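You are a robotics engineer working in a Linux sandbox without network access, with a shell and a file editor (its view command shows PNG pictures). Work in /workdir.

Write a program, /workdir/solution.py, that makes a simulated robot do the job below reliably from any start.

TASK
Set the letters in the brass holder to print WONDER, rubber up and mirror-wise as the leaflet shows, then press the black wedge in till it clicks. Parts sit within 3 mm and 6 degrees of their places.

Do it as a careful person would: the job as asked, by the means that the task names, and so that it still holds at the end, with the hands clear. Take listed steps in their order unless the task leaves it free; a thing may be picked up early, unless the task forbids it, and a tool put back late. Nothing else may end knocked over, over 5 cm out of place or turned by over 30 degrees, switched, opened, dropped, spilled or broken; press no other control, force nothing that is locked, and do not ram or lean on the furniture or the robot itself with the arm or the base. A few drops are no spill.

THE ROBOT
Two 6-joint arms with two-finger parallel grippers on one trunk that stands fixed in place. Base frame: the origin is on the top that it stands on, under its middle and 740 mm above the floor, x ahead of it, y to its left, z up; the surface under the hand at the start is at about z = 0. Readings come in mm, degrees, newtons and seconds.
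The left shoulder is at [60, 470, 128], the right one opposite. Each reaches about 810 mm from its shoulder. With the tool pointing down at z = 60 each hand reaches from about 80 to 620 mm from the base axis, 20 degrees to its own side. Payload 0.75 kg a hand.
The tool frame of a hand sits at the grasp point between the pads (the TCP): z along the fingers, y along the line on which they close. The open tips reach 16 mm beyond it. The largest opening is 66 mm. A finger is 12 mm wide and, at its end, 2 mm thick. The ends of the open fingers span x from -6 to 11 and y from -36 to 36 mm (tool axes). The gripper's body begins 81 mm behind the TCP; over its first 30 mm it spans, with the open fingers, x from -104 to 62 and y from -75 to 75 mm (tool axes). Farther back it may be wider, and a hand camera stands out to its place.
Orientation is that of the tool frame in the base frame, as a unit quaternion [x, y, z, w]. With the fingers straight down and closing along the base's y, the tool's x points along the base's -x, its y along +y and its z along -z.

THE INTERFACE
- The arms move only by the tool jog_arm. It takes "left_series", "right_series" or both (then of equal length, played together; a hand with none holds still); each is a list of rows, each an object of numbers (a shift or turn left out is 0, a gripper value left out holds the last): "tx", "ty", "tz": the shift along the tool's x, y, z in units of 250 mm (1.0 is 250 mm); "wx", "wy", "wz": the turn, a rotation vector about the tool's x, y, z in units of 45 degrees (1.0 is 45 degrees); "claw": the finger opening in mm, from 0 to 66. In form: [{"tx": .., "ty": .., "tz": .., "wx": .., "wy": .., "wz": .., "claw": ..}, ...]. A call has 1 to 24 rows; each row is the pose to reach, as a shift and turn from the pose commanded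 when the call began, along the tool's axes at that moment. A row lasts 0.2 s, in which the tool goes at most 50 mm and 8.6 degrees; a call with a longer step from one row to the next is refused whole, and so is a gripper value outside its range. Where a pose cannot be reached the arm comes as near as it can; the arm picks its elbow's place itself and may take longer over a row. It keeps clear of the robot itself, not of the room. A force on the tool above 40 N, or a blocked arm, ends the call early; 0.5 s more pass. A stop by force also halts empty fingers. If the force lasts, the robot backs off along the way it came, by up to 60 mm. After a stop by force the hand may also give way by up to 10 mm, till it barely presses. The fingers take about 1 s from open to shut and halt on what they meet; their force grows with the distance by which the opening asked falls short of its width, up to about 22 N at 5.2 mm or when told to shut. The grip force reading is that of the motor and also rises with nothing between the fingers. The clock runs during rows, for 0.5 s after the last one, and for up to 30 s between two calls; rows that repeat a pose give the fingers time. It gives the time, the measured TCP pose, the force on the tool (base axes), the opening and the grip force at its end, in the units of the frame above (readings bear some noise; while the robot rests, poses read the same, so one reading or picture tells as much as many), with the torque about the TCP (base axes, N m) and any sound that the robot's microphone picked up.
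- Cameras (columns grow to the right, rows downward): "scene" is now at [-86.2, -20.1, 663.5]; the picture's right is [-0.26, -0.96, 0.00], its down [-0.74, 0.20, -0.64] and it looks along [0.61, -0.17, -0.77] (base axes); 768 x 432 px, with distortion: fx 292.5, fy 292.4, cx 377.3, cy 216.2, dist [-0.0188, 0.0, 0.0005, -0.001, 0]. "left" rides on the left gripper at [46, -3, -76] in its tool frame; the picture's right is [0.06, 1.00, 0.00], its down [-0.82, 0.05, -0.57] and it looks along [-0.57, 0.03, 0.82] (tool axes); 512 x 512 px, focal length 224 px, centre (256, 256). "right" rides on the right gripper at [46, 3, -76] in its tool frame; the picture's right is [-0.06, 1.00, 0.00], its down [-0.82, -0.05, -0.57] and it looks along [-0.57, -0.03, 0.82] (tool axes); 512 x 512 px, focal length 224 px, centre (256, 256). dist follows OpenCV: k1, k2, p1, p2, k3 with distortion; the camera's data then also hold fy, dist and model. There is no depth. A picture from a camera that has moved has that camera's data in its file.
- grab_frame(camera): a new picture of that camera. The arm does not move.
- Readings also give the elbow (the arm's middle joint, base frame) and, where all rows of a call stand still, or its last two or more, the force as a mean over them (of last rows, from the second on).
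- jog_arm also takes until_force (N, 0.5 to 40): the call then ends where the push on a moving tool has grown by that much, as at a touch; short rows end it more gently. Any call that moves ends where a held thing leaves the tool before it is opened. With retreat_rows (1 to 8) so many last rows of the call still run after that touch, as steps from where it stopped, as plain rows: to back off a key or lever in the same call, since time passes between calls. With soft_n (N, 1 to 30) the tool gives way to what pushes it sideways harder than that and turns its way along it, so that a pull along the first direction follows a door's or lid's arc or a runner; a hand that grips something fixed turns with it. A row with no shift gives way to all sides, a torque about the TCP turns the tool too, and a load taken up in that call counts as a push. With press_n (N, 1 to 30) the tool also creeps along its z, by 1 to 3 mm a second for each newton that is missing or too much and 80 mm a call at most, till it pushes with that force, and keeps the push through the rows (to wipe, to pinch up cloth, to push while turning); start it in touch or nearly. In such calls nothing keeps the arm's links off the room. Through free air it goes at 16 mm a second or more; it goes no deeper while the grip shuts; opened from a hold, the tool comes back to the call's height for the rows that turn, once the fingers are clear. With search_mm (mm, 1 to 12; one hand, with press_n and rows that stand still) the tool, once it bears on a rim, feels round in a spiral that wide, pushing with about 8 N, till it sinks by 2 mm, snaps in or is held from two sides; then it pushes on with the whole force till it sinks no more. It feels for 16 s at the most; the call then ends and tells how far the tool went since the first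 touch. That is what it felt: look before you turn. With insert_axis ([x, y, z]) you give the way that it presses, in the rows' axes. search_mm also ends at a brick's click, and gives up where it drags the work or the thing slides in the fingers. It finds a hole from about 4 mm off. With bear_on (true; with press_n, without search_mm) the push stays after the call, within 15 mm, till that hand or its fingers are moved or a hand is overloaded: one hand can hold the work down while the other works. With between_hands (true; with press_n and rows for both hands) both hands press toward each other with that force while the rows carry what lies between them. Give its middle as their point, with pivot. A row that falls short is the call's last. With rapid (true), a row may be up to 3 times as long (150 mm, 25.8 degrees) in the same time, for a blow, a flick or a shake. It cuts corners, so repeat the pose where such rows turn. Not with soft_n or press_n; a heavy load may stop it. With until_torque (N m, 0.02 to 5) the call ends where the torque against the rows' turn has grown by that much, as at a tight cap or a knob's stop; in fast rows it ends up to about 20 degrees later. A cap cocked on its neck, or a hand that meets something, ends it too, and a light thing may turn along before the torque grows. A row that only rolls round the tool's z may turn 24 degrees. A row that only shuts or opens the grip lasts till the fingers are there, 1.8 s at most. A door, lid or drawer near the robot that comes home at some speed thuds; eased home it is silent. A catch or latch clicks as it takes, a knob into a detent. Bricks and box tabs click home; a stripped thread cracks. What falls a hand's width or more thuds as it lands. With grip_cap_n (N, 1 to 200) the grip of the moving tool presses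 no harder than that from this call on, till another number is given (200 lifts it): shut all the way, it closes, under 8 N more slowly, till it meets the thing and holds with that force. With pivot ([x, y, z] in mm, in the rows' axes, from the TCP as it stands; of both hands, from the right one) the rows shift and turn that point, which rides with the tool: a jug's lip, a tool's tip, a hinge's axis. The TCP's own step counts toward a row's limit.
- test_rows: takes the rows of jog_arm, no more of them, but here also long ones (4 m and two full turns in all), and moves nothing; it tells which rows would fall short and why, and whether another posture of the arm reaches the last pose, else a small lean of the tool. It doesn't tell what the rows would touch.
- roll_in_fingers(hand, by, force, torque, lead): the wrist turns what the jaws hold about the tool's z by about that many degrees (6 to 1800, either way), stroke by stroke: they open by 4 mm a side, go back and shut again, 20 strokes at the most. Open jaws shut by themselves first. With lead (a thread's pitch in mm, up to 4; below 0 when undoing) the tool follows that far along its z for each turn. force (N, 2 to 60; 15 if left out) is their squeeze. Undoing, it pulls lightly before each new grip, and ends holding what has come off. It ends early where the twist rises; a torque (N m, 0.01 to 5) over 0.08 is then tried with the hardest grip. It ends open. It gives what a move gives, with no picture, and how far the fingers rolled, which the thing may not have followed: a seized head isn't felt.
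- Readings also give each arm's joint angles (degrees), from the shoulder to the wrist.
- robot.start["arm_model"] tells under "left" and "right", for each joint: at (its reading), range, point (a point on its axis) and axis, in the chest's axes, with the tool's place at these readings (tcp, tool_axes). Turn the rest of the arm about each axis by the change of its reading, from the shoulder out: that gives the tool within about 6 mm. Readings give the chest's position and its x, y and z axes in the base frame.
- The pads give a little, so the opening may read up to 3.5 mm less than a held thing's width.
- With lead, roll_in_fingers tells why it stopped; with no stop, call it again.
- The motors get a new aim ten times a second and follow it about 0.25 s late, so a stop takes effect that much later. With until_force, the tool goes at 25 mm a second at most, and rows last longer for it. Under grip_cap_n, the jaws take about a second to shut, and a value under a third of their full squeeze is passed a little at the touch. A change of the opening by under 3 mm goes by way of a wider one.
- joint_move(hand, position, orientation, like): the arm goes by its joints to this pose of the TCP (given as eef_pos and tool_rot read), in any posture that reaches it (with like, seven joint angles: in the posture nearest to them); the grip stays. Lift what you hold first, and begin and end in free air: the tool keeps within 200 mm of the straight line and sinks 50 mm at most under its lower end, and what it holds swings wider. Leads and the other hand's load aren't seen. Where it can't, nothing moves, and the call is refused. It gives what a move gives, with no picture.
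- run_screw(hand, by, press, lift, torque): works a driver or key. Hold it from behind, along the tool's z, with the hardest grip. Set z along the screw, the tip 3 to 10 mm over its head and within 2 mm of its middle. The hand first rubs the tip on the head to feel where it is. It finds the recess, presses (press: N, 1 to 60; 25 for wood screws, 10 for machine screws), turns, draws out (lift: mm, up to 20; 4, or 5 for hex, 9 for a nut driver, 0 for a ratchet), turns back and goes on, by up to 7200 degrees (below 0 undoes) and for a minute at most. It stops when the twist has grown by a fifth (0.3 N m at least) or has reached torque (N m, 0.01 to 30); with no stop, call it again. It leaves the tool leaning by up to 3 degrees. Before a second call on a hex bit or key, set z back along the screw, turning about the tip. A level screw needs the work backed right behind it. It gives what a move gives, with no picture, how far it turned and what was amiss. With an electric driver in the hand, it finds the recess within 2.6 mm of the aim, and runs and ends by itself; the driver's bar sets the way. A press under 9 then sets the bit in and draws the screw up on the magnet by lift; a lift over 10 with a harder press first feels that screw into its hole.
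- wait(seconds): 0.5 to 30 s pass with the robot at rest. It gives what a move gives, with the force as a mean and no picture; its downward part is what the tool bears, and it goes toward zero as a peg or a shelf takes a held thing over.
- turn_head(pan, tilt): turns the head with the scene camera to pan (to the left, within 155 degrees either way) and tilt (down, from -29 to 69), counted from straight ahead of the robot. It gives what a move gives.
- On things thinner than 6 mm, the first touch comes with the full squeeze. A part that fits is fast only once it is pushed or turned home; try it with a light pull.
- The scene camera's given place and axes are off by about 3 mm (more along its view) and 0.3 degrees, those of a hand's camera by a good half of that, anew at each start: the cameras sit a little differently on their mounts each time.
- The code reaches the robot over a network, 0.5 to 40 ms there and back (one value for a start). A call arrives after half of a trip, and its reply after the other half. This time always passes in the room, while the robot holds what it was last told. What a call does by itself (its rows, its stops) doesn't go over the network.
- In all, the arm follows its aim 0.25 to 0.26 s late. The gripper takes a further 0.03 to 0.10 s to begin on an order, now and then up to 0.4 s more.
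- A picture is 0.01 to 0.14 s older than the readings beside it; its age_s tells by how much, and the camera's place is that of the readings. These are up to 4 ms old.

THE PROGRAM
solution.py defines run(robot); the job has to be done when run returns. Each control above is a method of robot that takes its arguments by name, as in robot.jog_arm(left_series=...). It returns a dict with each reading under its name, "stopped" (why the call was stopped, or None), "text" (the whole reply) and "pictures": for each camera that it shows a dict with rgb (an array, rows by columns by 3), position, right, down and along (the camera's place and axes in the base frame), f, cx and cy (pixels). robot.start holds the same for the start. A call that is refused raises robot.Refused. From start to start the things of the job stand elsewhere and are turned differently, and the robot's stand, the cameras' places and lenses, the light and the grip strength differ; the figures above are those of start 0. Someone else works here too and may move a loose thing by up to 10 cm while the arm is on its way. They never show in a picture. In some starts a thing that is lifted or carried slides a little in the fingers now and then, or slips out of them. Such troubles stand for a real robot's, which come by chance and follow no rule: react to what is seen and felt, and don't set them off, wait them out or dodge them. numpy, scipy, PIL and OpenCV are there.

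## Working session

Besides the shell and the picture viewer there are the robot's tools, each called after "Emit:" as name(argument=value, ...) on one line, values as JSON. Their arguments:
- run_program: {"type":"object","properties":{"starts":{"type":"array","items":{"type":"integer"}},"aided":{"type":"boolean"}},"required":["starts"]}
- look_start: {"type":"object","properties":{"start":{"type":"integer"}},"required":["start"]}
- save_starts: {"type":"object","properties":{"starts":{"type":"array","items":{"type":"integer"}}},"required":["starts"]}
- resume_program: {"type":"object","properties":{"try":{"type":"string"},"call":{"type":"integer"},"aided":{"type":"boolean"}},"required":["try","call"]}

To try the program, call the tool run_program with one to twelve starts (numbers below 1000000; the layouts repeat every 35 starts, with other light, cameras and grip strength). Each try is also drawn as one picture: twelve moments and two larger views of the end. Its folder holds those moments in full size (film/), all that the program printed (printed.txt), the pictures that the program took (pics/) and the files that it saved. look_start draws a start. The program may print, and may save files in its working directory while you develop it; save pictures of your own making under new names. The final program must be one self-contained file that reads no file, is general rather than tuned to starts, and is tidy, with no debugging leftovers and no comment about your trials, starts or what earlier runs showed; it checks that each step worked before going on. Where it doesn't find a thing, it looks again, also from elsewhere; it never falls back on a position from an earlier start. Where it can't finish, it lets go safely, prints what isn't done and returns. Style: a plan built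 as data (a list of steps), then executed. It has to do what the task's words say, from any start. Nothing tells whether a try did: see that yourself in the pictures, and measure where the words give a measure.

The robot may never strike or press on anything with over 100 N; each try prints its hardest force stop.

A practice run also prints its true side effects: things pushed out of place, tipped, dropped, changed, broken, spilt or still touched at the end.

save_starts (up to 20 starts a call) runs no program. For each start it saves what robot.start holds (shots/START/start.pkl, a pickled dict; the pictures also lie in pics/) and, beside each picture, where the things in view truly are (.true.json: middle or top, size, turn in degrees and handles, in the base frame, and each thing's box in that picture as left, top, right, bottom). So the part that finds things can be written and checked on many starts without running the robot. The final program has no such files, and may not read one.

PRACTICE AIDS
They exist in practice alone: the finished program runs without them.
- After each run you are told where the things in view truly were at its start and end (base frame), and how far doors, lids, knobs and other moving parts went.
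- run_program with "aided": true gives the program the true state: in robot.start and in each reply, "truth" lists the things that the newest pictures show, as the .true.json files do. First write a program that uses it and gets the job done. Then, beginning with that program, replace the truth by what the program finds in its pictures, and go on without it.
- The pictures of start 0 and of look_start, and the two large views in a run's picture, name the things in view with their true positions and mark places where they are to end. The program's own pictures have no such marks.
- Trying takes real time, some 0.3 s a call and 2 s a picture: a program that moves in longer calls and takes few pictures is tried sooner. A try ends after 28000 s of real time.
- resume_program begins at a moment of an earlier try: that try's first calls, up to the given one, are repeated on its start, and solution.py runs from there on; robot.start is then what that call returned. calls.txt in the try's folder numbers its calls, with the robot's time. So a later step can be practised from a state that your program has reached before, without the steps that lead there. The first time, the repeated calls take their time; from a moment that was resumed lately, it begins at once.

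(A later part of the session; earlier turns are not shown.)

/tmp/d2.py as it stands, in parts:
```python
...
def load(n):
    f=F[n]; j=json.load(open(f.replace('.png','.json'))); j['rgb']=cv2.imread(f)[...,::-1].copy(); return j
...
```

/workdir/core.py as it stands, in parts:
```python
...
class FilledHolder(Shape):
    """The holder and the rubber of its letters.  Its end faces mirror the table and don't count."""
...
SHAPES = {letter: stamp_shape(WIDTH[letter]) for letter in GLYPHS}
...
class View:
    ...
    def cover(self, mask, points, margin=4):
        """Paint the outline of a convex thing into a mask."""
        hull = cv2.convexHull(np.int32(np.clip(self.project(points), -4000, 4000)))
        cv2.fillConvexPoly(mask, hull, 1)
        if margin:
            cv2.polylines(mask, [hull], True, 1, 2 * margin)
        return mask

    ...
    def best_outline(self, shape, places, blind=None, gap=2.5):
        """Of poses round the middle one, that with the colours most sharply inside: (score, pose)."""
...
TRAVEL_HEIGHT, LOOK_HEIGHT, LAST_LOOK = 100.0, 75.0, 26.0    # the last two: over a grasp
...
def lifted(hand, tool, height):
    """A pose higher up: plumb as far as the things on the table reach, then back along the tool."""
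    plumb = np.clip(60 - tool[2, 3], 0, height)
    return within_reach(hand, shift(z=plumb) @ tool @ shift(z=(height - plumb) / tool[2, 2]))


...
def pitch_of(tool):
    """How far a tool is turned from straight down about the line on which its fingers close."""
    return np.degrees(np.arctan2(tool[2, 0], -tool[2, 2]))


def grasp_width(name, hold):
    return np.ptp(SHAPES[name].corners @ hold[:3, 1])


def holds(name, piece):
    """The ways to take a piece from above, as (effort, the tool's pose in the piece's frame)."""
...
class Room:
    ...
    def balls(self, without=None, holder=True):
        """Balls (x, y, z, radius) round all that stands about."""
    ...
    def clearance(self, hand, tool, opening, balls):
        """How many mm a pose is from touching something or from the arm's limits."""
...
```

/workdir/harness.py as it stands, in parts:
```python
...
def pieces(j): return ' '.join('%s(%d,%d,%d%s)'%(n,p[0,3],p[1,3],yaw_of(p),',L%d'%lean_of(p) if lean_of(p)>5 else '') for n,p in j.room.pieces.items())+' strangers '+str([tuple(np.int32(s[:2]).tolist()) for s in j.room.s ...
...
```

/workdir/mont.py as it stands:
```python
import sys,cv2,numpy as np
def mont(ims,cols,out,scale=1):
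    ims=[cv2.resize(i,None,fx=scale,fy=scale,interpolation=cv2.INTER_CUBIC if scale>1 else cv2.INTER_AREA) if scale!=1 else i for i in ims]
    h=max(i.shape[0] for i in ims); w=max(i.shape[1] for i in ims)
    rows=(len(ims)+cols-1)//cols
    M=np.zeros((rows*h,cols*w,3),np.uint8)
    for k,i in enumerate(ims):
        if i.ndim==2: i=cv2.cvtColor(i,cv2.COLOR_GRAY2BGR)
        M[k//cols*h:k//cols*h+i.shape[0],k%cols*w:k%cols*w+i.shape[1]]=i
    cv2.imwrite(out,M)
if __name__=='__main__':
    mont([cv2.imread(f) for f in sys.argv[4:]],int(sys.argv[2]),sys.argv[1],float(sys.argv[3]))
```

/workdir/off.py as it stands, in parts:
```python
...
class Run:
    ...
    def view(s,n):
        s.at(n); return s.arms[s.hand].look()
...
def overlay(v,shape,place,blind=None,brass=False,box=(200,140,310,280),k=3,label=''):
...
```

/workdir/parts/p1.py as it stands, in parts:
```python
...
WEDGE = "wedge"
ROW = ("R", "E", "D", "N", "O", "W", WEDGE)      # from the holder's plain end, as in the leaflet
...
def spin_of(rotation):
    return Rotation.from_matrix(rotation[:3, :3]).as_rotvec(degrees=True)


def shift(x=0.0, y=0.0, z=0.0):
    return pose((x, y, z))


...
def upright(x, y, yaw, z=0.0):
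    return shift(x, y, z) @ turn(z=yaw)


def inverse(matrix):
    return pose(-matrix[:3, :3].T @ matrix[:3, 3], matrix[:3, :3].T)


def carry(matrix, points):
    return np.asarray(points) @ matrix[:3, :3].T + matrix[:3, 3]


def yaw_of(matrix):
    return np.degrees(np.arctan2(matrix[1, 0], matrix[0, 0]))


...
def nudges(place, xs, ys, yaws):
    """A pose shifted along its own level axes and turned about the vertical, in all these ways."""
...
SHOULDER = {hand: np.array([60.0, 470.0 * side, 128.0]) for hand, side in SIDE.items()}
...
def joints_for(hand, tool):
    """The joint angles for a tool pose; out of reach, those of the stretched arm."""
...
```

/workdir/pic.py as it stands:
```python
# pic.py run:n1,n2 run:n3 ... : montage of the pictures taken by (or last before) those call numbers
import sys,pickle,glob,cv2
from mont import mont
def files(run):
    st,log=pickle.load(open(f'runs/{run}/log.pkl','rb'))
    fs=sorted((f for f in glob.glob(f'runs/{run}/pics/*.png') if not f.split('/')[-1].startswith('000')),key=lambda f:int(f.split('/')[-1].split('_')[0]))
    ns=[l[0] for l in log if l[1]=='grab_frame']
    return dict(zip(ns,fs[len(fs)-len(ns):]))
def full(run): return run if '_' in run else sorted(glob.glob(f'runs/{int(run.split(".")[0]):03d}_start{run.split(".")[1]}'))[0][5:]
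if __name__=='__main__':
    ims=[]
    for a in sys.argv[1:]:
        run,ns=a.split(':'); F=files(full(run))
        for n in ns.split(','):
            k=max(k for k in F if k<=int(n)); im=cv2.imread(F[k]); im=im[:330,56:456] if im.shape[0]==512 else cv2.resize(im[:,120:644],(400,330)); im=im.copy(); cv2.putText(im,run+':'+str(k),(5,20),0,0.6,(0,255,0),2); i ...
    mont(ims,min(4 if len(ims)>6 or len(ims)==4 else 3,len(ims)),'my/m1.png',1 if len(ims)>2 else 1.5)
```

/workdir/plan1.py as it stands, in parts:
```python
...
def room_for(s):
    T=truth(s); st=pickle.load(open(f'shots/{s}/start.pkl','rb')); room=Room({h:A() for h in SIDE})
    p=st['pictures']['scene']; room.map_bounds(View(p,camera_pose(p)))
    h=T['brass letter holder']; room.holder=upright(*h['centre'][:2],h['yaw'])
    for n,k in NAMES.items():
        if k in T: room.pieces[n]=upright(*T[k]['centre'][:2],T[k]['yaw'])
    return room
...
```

```bash
cd /workdir && cat > q5.py <<'E'
from plan1 import *
room=room_for(18); room.holder=upright(225.6,-312.6,49.9); room.row=list(ROW[:6]); room.pieces={k:v for k,v in room.pieces.items() if k in 'AS'}
print('wall',room.wall)
for pos in ((174,-427),(179,-419)):
  piece=upright(*pos,-33); room.pieces[WEDGE]=piece; k=0
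  for effort,hold in holds(WEDGE,piece):
    tools=[piece@hold,*(lifted('right',piece@hold,z) for z in (LAST_LOOK,LOOK_HEIGHT))]
    c=[room.clearance('right',t,grasp_width(WEDGE,hold)+13,room.balls(WEDGE)) for t in tools]
    if min(c)>-4:
        t=tools[0]; k+=1
        if pos[0]==174 and k%3==0: print('%.1f pitch %.0f head %.0f'%(effort,pitch_of(t),yaw_of(t)),np.array(c),joints_for('right',t),'d',np.linalg.norm((carry(t,[(0,0,0),(0,0,-110)])-SHOULDER['right'])[:,:2],axis=1))
  print(pos,k)
st,log=pickle.load(open('runs/020_start18/log.pkl','rb'))
import collections
print(collections.Counter(l[3]['text'][:230] for l in log if 262<=l[0]<=354 and l[1]=='test_rows').most_common(4))
E
python3 q5.py; python3 pic.py 20.18:261 20.15:93 20.17:196 20.23:382
```

```text
wall -634.0
2.0 pitch -24 head 57 [-1.5 13.2 13.1] [ 35.3 -13.3 149.9  -9.5  66.2 163.8] d [123.2 161.6]
2.0 pitch -0 head -123 [ 2.6  3.  23.5] [ 22.5 -32.9 159.6   0.   53.3 -34.5] d [127.5 127.5]
2.8 pitch 34 head 147 [ 5.6 24.8 54. ] [ -6.   -5.2 147.4  15.7  69.5  17.3] d [127.1 172.9]
3.0 pitch 12 head -123 [11.8 14.9 38.9] [ 31.1 -22.  154.1  -6.1  58.9 -22.2] d [129.4 148.9]
4.0 pitch -24 head 57 [ 0.3 12.1 12.1] [ 35.7 -12.6 149.2  -9.3  66.2 164.2] d [126.5 165.2]
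4.0 pitch -24 head -33 [ 3.6 11.7 36.6] [  -0.   -16.3  152.6   14.2   64.9 -155.4] d [120.5 150.9]
4.0 pitch 24 head -123 [10.8 30.2 57.9] [ 36.3 -11.1 148.5  -9.1  65.6 -15.3] d [131.  170.2]
4.8 pitch 34 head 147 [ 7.4 26.7 56.5] [ -6.5  -4.6 146.7  15.4  69.7  17. ] d [129.7 176.2]
5.0 pitch -36 head -33 [ 3.9 18.8 19.8] [  -5.6   -5.4  147.9   16.6   71.1 -162.8] d [121.9 168.4]
9.0 pitch -0 head 162 [-1.9  2.  22.8] [ 19.8 -33.8 160.1  -0.   53.7  37.8] d [124.2 124.2]
10.0 pitch 12 head 162 [ 5.8 13.4 39.7] [ 10.2 -23.1 154.8   6.6  59.   24.3] d [126.  144.8]
11.0 pitch -0 head 162 [ 2.1  4.8 24.9] [ 18.7 -32.9 159.6  -0.   53.3  36.7] d [127.4 127.4]
11.0 pitch 24 head 162 [ 6.3 27.5 53.7] [  4.5 -12.1 149.4   9.9  65.4  16.6] d [127.6 165.6]
11.8 pitch 34 head 162 [ 7.  27.6 65.5] [  1.5  -3.1 144.9  11.4  71.   12.6] d [128.7 182. ]
12.0 pitch -36 head -18 [-2.   2.2  3.1] [   1.4   -2.8  144.8   11.8   72.8 -167.7] d [125.  180.6]
12.0 pitch 12 head 162 [ 3.  11.2 36. ] [ 10.9 -23.9 155.4   6.7  59.2  24.9] d [122.8 141.5]
12.0 pitch 12 head 162 [ 9.  15.8 43.5] [  9.6 -22.2 154.2   6.5  58.9  23.7] d [129.2 148.3]
13.0 pitch -24 head 72 [ 6.3 14.6 36.4] [ 40.5 -15.9 152.3 -13.6  65.1 156.5] d [120.4 152. ]
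13.0 pitch 24 head -108 [ 6.3 18.7 40.9] [ 41.4 -14.5 151.6 -13.3  64.4 -22.6] d [123.9 156.4]
13.0 pitch 24 head 132 [-2.9  3.7 32. ] [ -8.3 -16.3 153.3  16.9  63.   29.3] d [126.4 151.4]
13.8 pitch 34 head -138 [ 6.4 21.8 56. ] [ 31.1  -2.3 143.8  -6.4  72.   -7.1] d [126.2 185. ]
13.8 pitch 34 head -138 [ 5.5 22.1 52.9] [ 31.4  -1.  142.3  -6.2  72.4  -6.9] d [133.7 192.8]
14.0 pitch -36 head -48 [ 4.2 15.4 20.9] [ -14.2   -7.   149.7   20.4   69.6 -159. ] d [125. 163.]
14.0 pitch -36 head -48 [ 1.5  8.9 26.8] [ -13.    -8.1  151.    21.2   69.3 -158.2] d [121.9 157.4]
19.0 pitch 12 head -153 [ 8.2 10.6 43.2] [ 22.4 -21.4 153.6  -1.1  59.8  -3.9] d [127.  149.8]
20.0 pitch 24 head -153 [ 9.1 24.6 57.6] [ 23.3 -10.  147.3  -1.6  66.7  -2.7] d [129.  173.6]
20.8 pitch 34 head -153 [ 1.3 21.1 55.3] [ 23.8  -1.  142.3  -1.9  72.7  -2.1] d [130.4 191.7]
21.0 pitch -36 head 87 [ 2.5 15.2 31.8] [ 53.8  -7.1 149.8 -20.1  69.7 159.3] d [123.5 162.1]
21.0 pitch 12 head -153 [12.2 14.4 46.3] [ 22.5 -20.5 152.9  -1.1  59.6  -3.8] d [131.  153.8]
22.0 pitch 24 head 177 [ 7.6 23.4 60.2] [ 11.  -11.5 148.8   6.2  66.2  10.3] d [124.8 166.9]
22.0 pitch 24 head 177 [12.8 28.9 64.2] [ 10.5 -10.  147.3   5.9  66.2   9.9] d [132.2 174.5]
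22.8 pitch 34 head 177 [ 7.3 24.9 63.9] [  9.1  -2.4 144.    7.1  71.9   7.9] d [126.1 184.3]
22.8 pitch 34 head 177 [ 5.  25.4 66.2] [  8.7  -1.2 142.5   6.8  72.3   7.7] d [133.5 192.1]
(174, -427) 101
(179, -419) 125
[("right hand would fall short: row 1 (row 1: the arm would meet the robot's body; short by 71.0 mm and 31.0 degrees; no clear posture reaches the last pose from here)", 3), ("right hand would fall short: row 1 (row 1: the arm would meet the robot's body; short by 78.0 mm and 90.0 degrees; no clear posture reaches the last pose from here)", 3), ("right hand would fall short: row 1 (row 1: the arm would meet the robot's body; short by 70.0 mm and 30.0 degrees; no clear posture reaches the last pose from here)", 2), ("right hand would fall short: row 1 (row 1: the arm would meet the robot's body; short by 81.0 mm and 91.0 degrees; no clear posture reaches the last pose from here)", 2)]
```

View /workdir/my/m1.png

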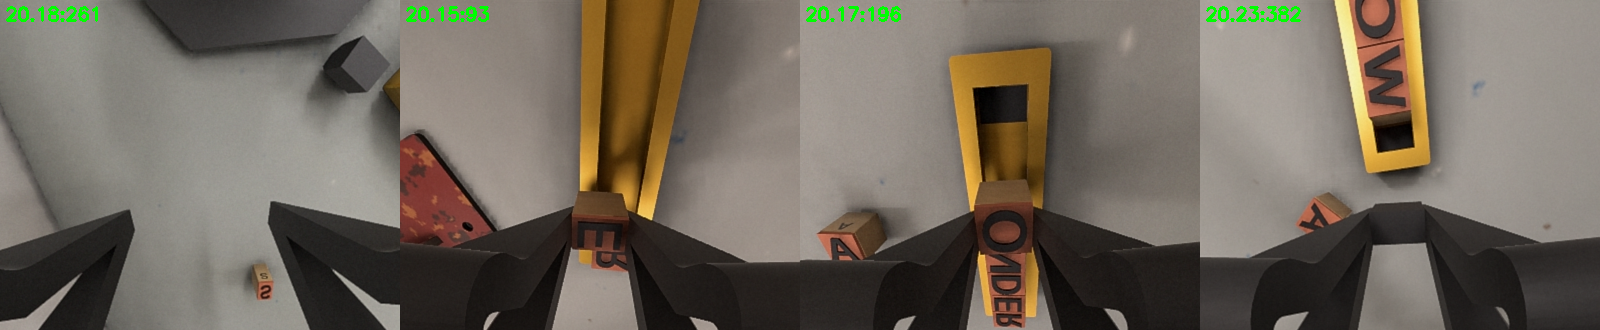

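```bash
cd /workdir && cat > q2.py <<'E'
from off import *
ims=[]
for run,ns in (('20.15',(93,)),('20.17',(196,)),('20.23',(382,))):
  r=Run(run); rec=pickle.load(open(f'runs/{r.run}/rec.pkl','rb'))
  for n,name,a,k,st in rec:
    if name=='sight_holder' and n in ns:
        v=r.view(n); v.camera=st['camera']; v.tool=st['tool']
        blind=v.blind.copy(); v.cover(blind, carry(v.tool @ inverse(st['hold']), SHAPES[st['held']].corners))
        shape=FilledHolder(len(st['row']),st['slack']); tilt=st['tilt']; guess=st['holder']
        ims.append(overlay(v,shape,guess,blind,box=(180,0,380,260),k=2))
        if a[0]:
            places = nudges(guess, range(-24, 25, 6), range(-24, 25, 3), range(-9, 10, 3))
            sc,found=v.best_outline(shape,places,blind,4); print((inverse(guess)@found)[:3,3],spin_of(inverse(guess)@found)); guess=found@shift(carry(inverse(found),guess[:3,3])[0])
        fit=v.fit(shape,guess,(0.3*tilt,tilt,*((5,5,5,5) if a[0] else (2,1,5,3))),(8,6,4,3,2,2),blind)
        print(run,n,a,tilt,(inverse(st['holder'])@fit.pose)[:3,3],spin_of(inverse(st['holder'])@fit.pose),fit[1:])
        ims.append(overlay(v,shape,fit.pose,blind,box=(180,0,380,260),k=2))
mont(ims,4,'my/m1.png',1)
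E
python3 q2.py; head -c 1500 <(python3 g6.py 2>&1 | head -6); sed -n '/20.23/p' /dev/null; grep -n "sight_holder ->\|check_row" runs/020_start23/res.txt | tail -9 | cut -c1-150
```

```text
20.15 93 (False,) 0.5257722464802403 [ 0.1 -0.8  0.3] [-0.  -0.2 -1. ] (np.float64(0.10101010101010101), np.int64(10), np.int64(9))
20.17 196 (False,) 0.5 [-0.6  0.1 -0.3] [-0.  -0.1 -0. ] (np.float64(0.9624060150375939), np.int64(128), np.int64(29))
[-0. -9.  0.] [0. 0. 6.]
20.23 382 (True,) 0.5099027377050264 [ 1.  -8.7  7.3] [-0.3  0.5  4.9] (np.float64(0.84251968503937), np.int64(107), np.int64(20))
0 0 [(48, -12, 5, 49, 24, 120), (35, 93, 0, 21, 32, 124), (35, -26, 7, 41, 28, 125), (35, 69, -1, 38, 34, 126), (48, 86, 11, 34, 28, 127), (35, 49, -12, 38, 25, 128), (21, 40, -8, 35, 26, 128)]
180 0 [(35, 73, -167, -22, 38, 118)]
0 15 [(21, 66, 15, 32, 25, 115), (21, 75, -15, 27, 31, 119), (35, 54, 20, 42, 24, 122), (48, 98, -24, 35, 27, 125), (35, 90, -27, 50, 32, 126), (21, 18, -18, 37, 30, 128), (48, 2, 18, 47, 24, 128)]
180 15 [(21, 3, -153, -38, 28, 120), (48, -16, -163, -56, 25, 120), (48, 6, 163, -27, 37, 121), (21, 5, -163, -53, 25, 122), (21, 55, -151, -23, 30, 124), (35, -1, 162, -28, 37, 125), (21, 98, -157, -49, 25, 125)]
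0 30 [(48, 82, -32, 50, 39, 129), (35, 93, 31, 37, 39, 136), (48, 24, -36, 29, 28, 138), (48, 90, 36, 39, 34, 139), (35, 45, 39, 49, 36, 141), (21, 18, 40, 24, 25, 141), (21, 94, 39, 21, 39, 141)]
180 30 [(21, 0, -145, -38, 31, 122), (21, 58, -137, -44, 24, 123), (21, -2, -136, -32, 39, 128), (48, 7, 148, -35, 39, 128), (48, 58, -142, -34, 26, 128), (48, 59, -141, -30, 32, 128), (48, 77, -147, -46, 30, 128)]
151:356   426   sight_holder -> piece [ 5.9  5.2 27.2] [5.2 0.4 0.1] TRUE W dxyz [ 5.5  3.4 28. ] yaw 0 tilt 5
157:368   445  sight_holder -> [232.4  91.6  -3. ] [  0.   -0.  -43.9] 
158:368   445  check_row -> slack 0.0 TRUE W dxyz [ 0.3  0.2 11. ] yaw 0 tilt 0
176:382   467   sight_holder -> piece [66.2 -2.2 50.4] [-0.4 -0.2 -5. ] TRUE wedge dxyz [39.  -0.9 51. ] yaw -5 tilt 1
179:387   473   sight_holder -> piece [-1.3  1.1 42.9] [ 5.6  0.5 -0. ] TRUE wedge dxyz [-29.   -0.1  41. ] yaw 0 tilt 3
210:421   526   sight_holder -> piece [-61.1  -5.2  58.5] [0.7 1.2 5.1] TRUE wedge dxyz [-60.4  -5.6  57. ] yaw 5 tilt 1
212:425   531   sight_holder -> piece [ 1.  -3.8 28.5] [-4.9 -0.4  0. ] TRUE wedge dxyz [-0.1 -3.8 26. ] yaw 0 tilt 6
218:437   548  sight_holder -> [234.   89.5  -3.4] [  0.   -0.  -43.7] 
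219:437   548  check_row -> slack 0.0 TRUE wedge dxyz [ 0.8 -0.3 11. ] yaw 0 tilt 0
```

View /workdir/my/m1.png

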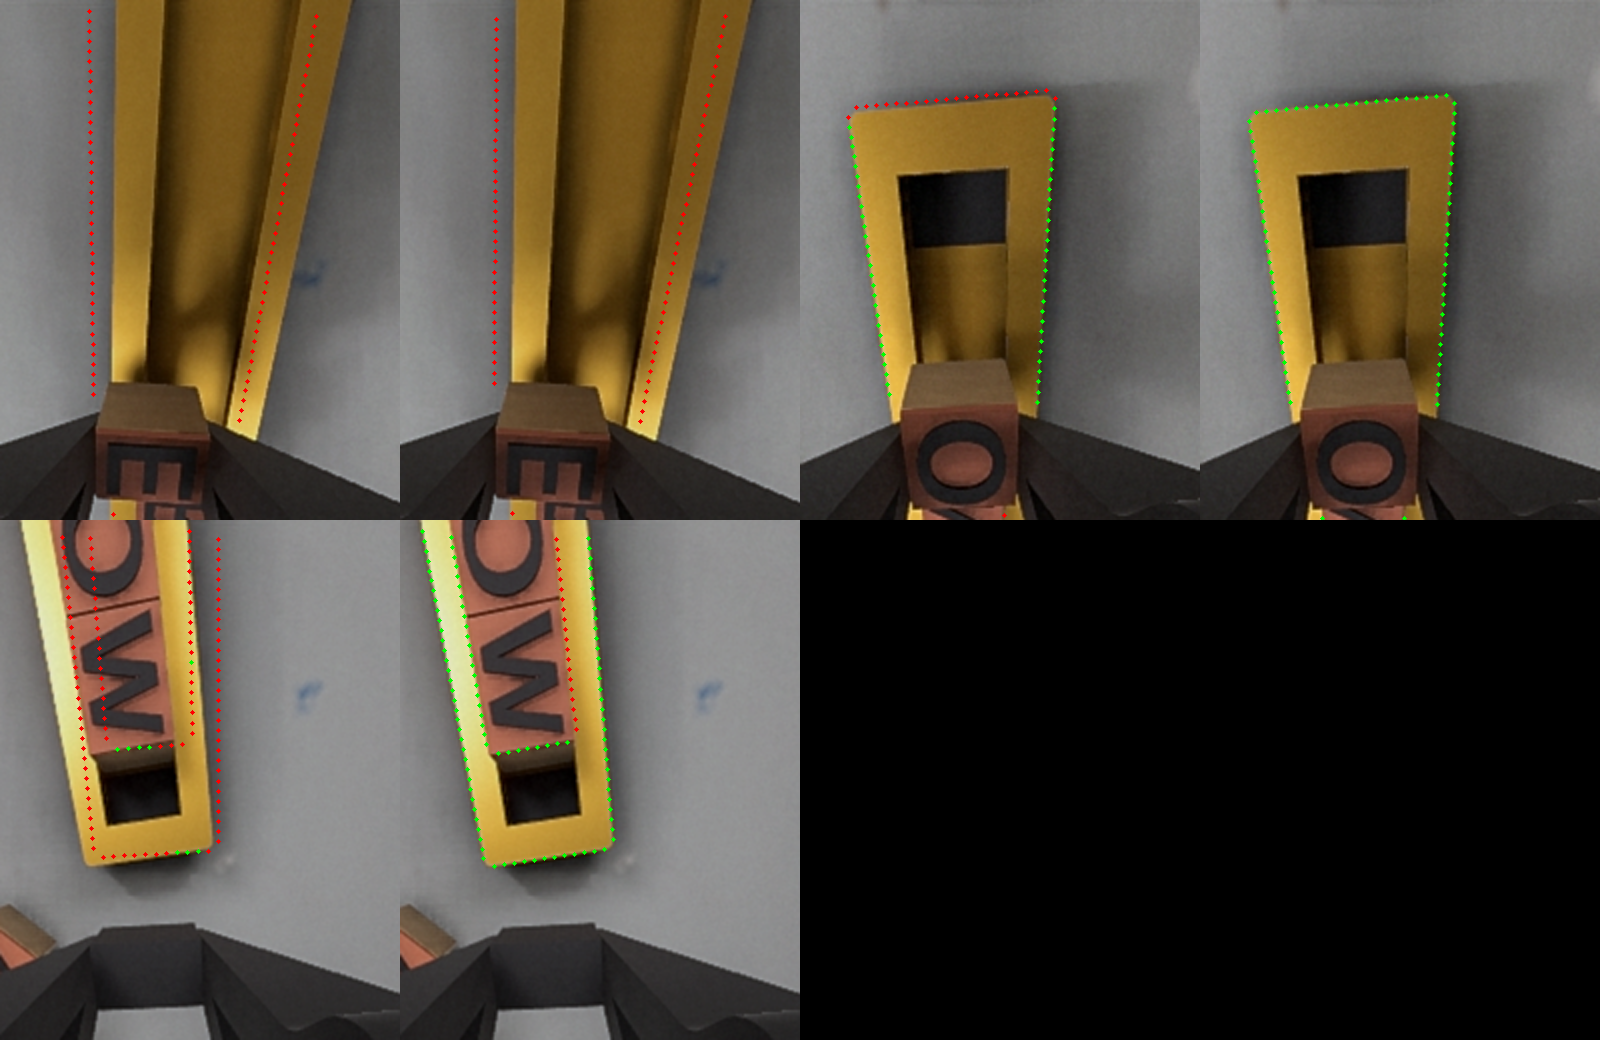

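```bash
cd /workdir && ls && wc -l parts/*
```

```text
__pycache__
an1.py
build.py
cal1.py
cal2.py
cal3.py
cal4.py
cal5.py
cal6.py
cal7.py
core.py
crop.py
dev.py
devlog.py
e1.py
ed.py
exp1.py
g1.py
g2.py
g3.py
g4.py
g5.py
g6.py
harness.py
mk.sh
mont.py
my
off.py
parts
pic.py
pics
plan1.py
q1.py
q2.py
q3.py
q4.py
q5.py
runs
shots
sm.py
solution.py
start0
t1.py
t2.py
t3.py
tab.py
topview.py
v1.py
v2.py
v3.py
v4.py
w1.py
w2.py
  184 parts/p1.py
  345 parts/p2.py
  176 parts/p3.py
  430 parts/p4.py
  486 parts/p5.py
 1621 total
```

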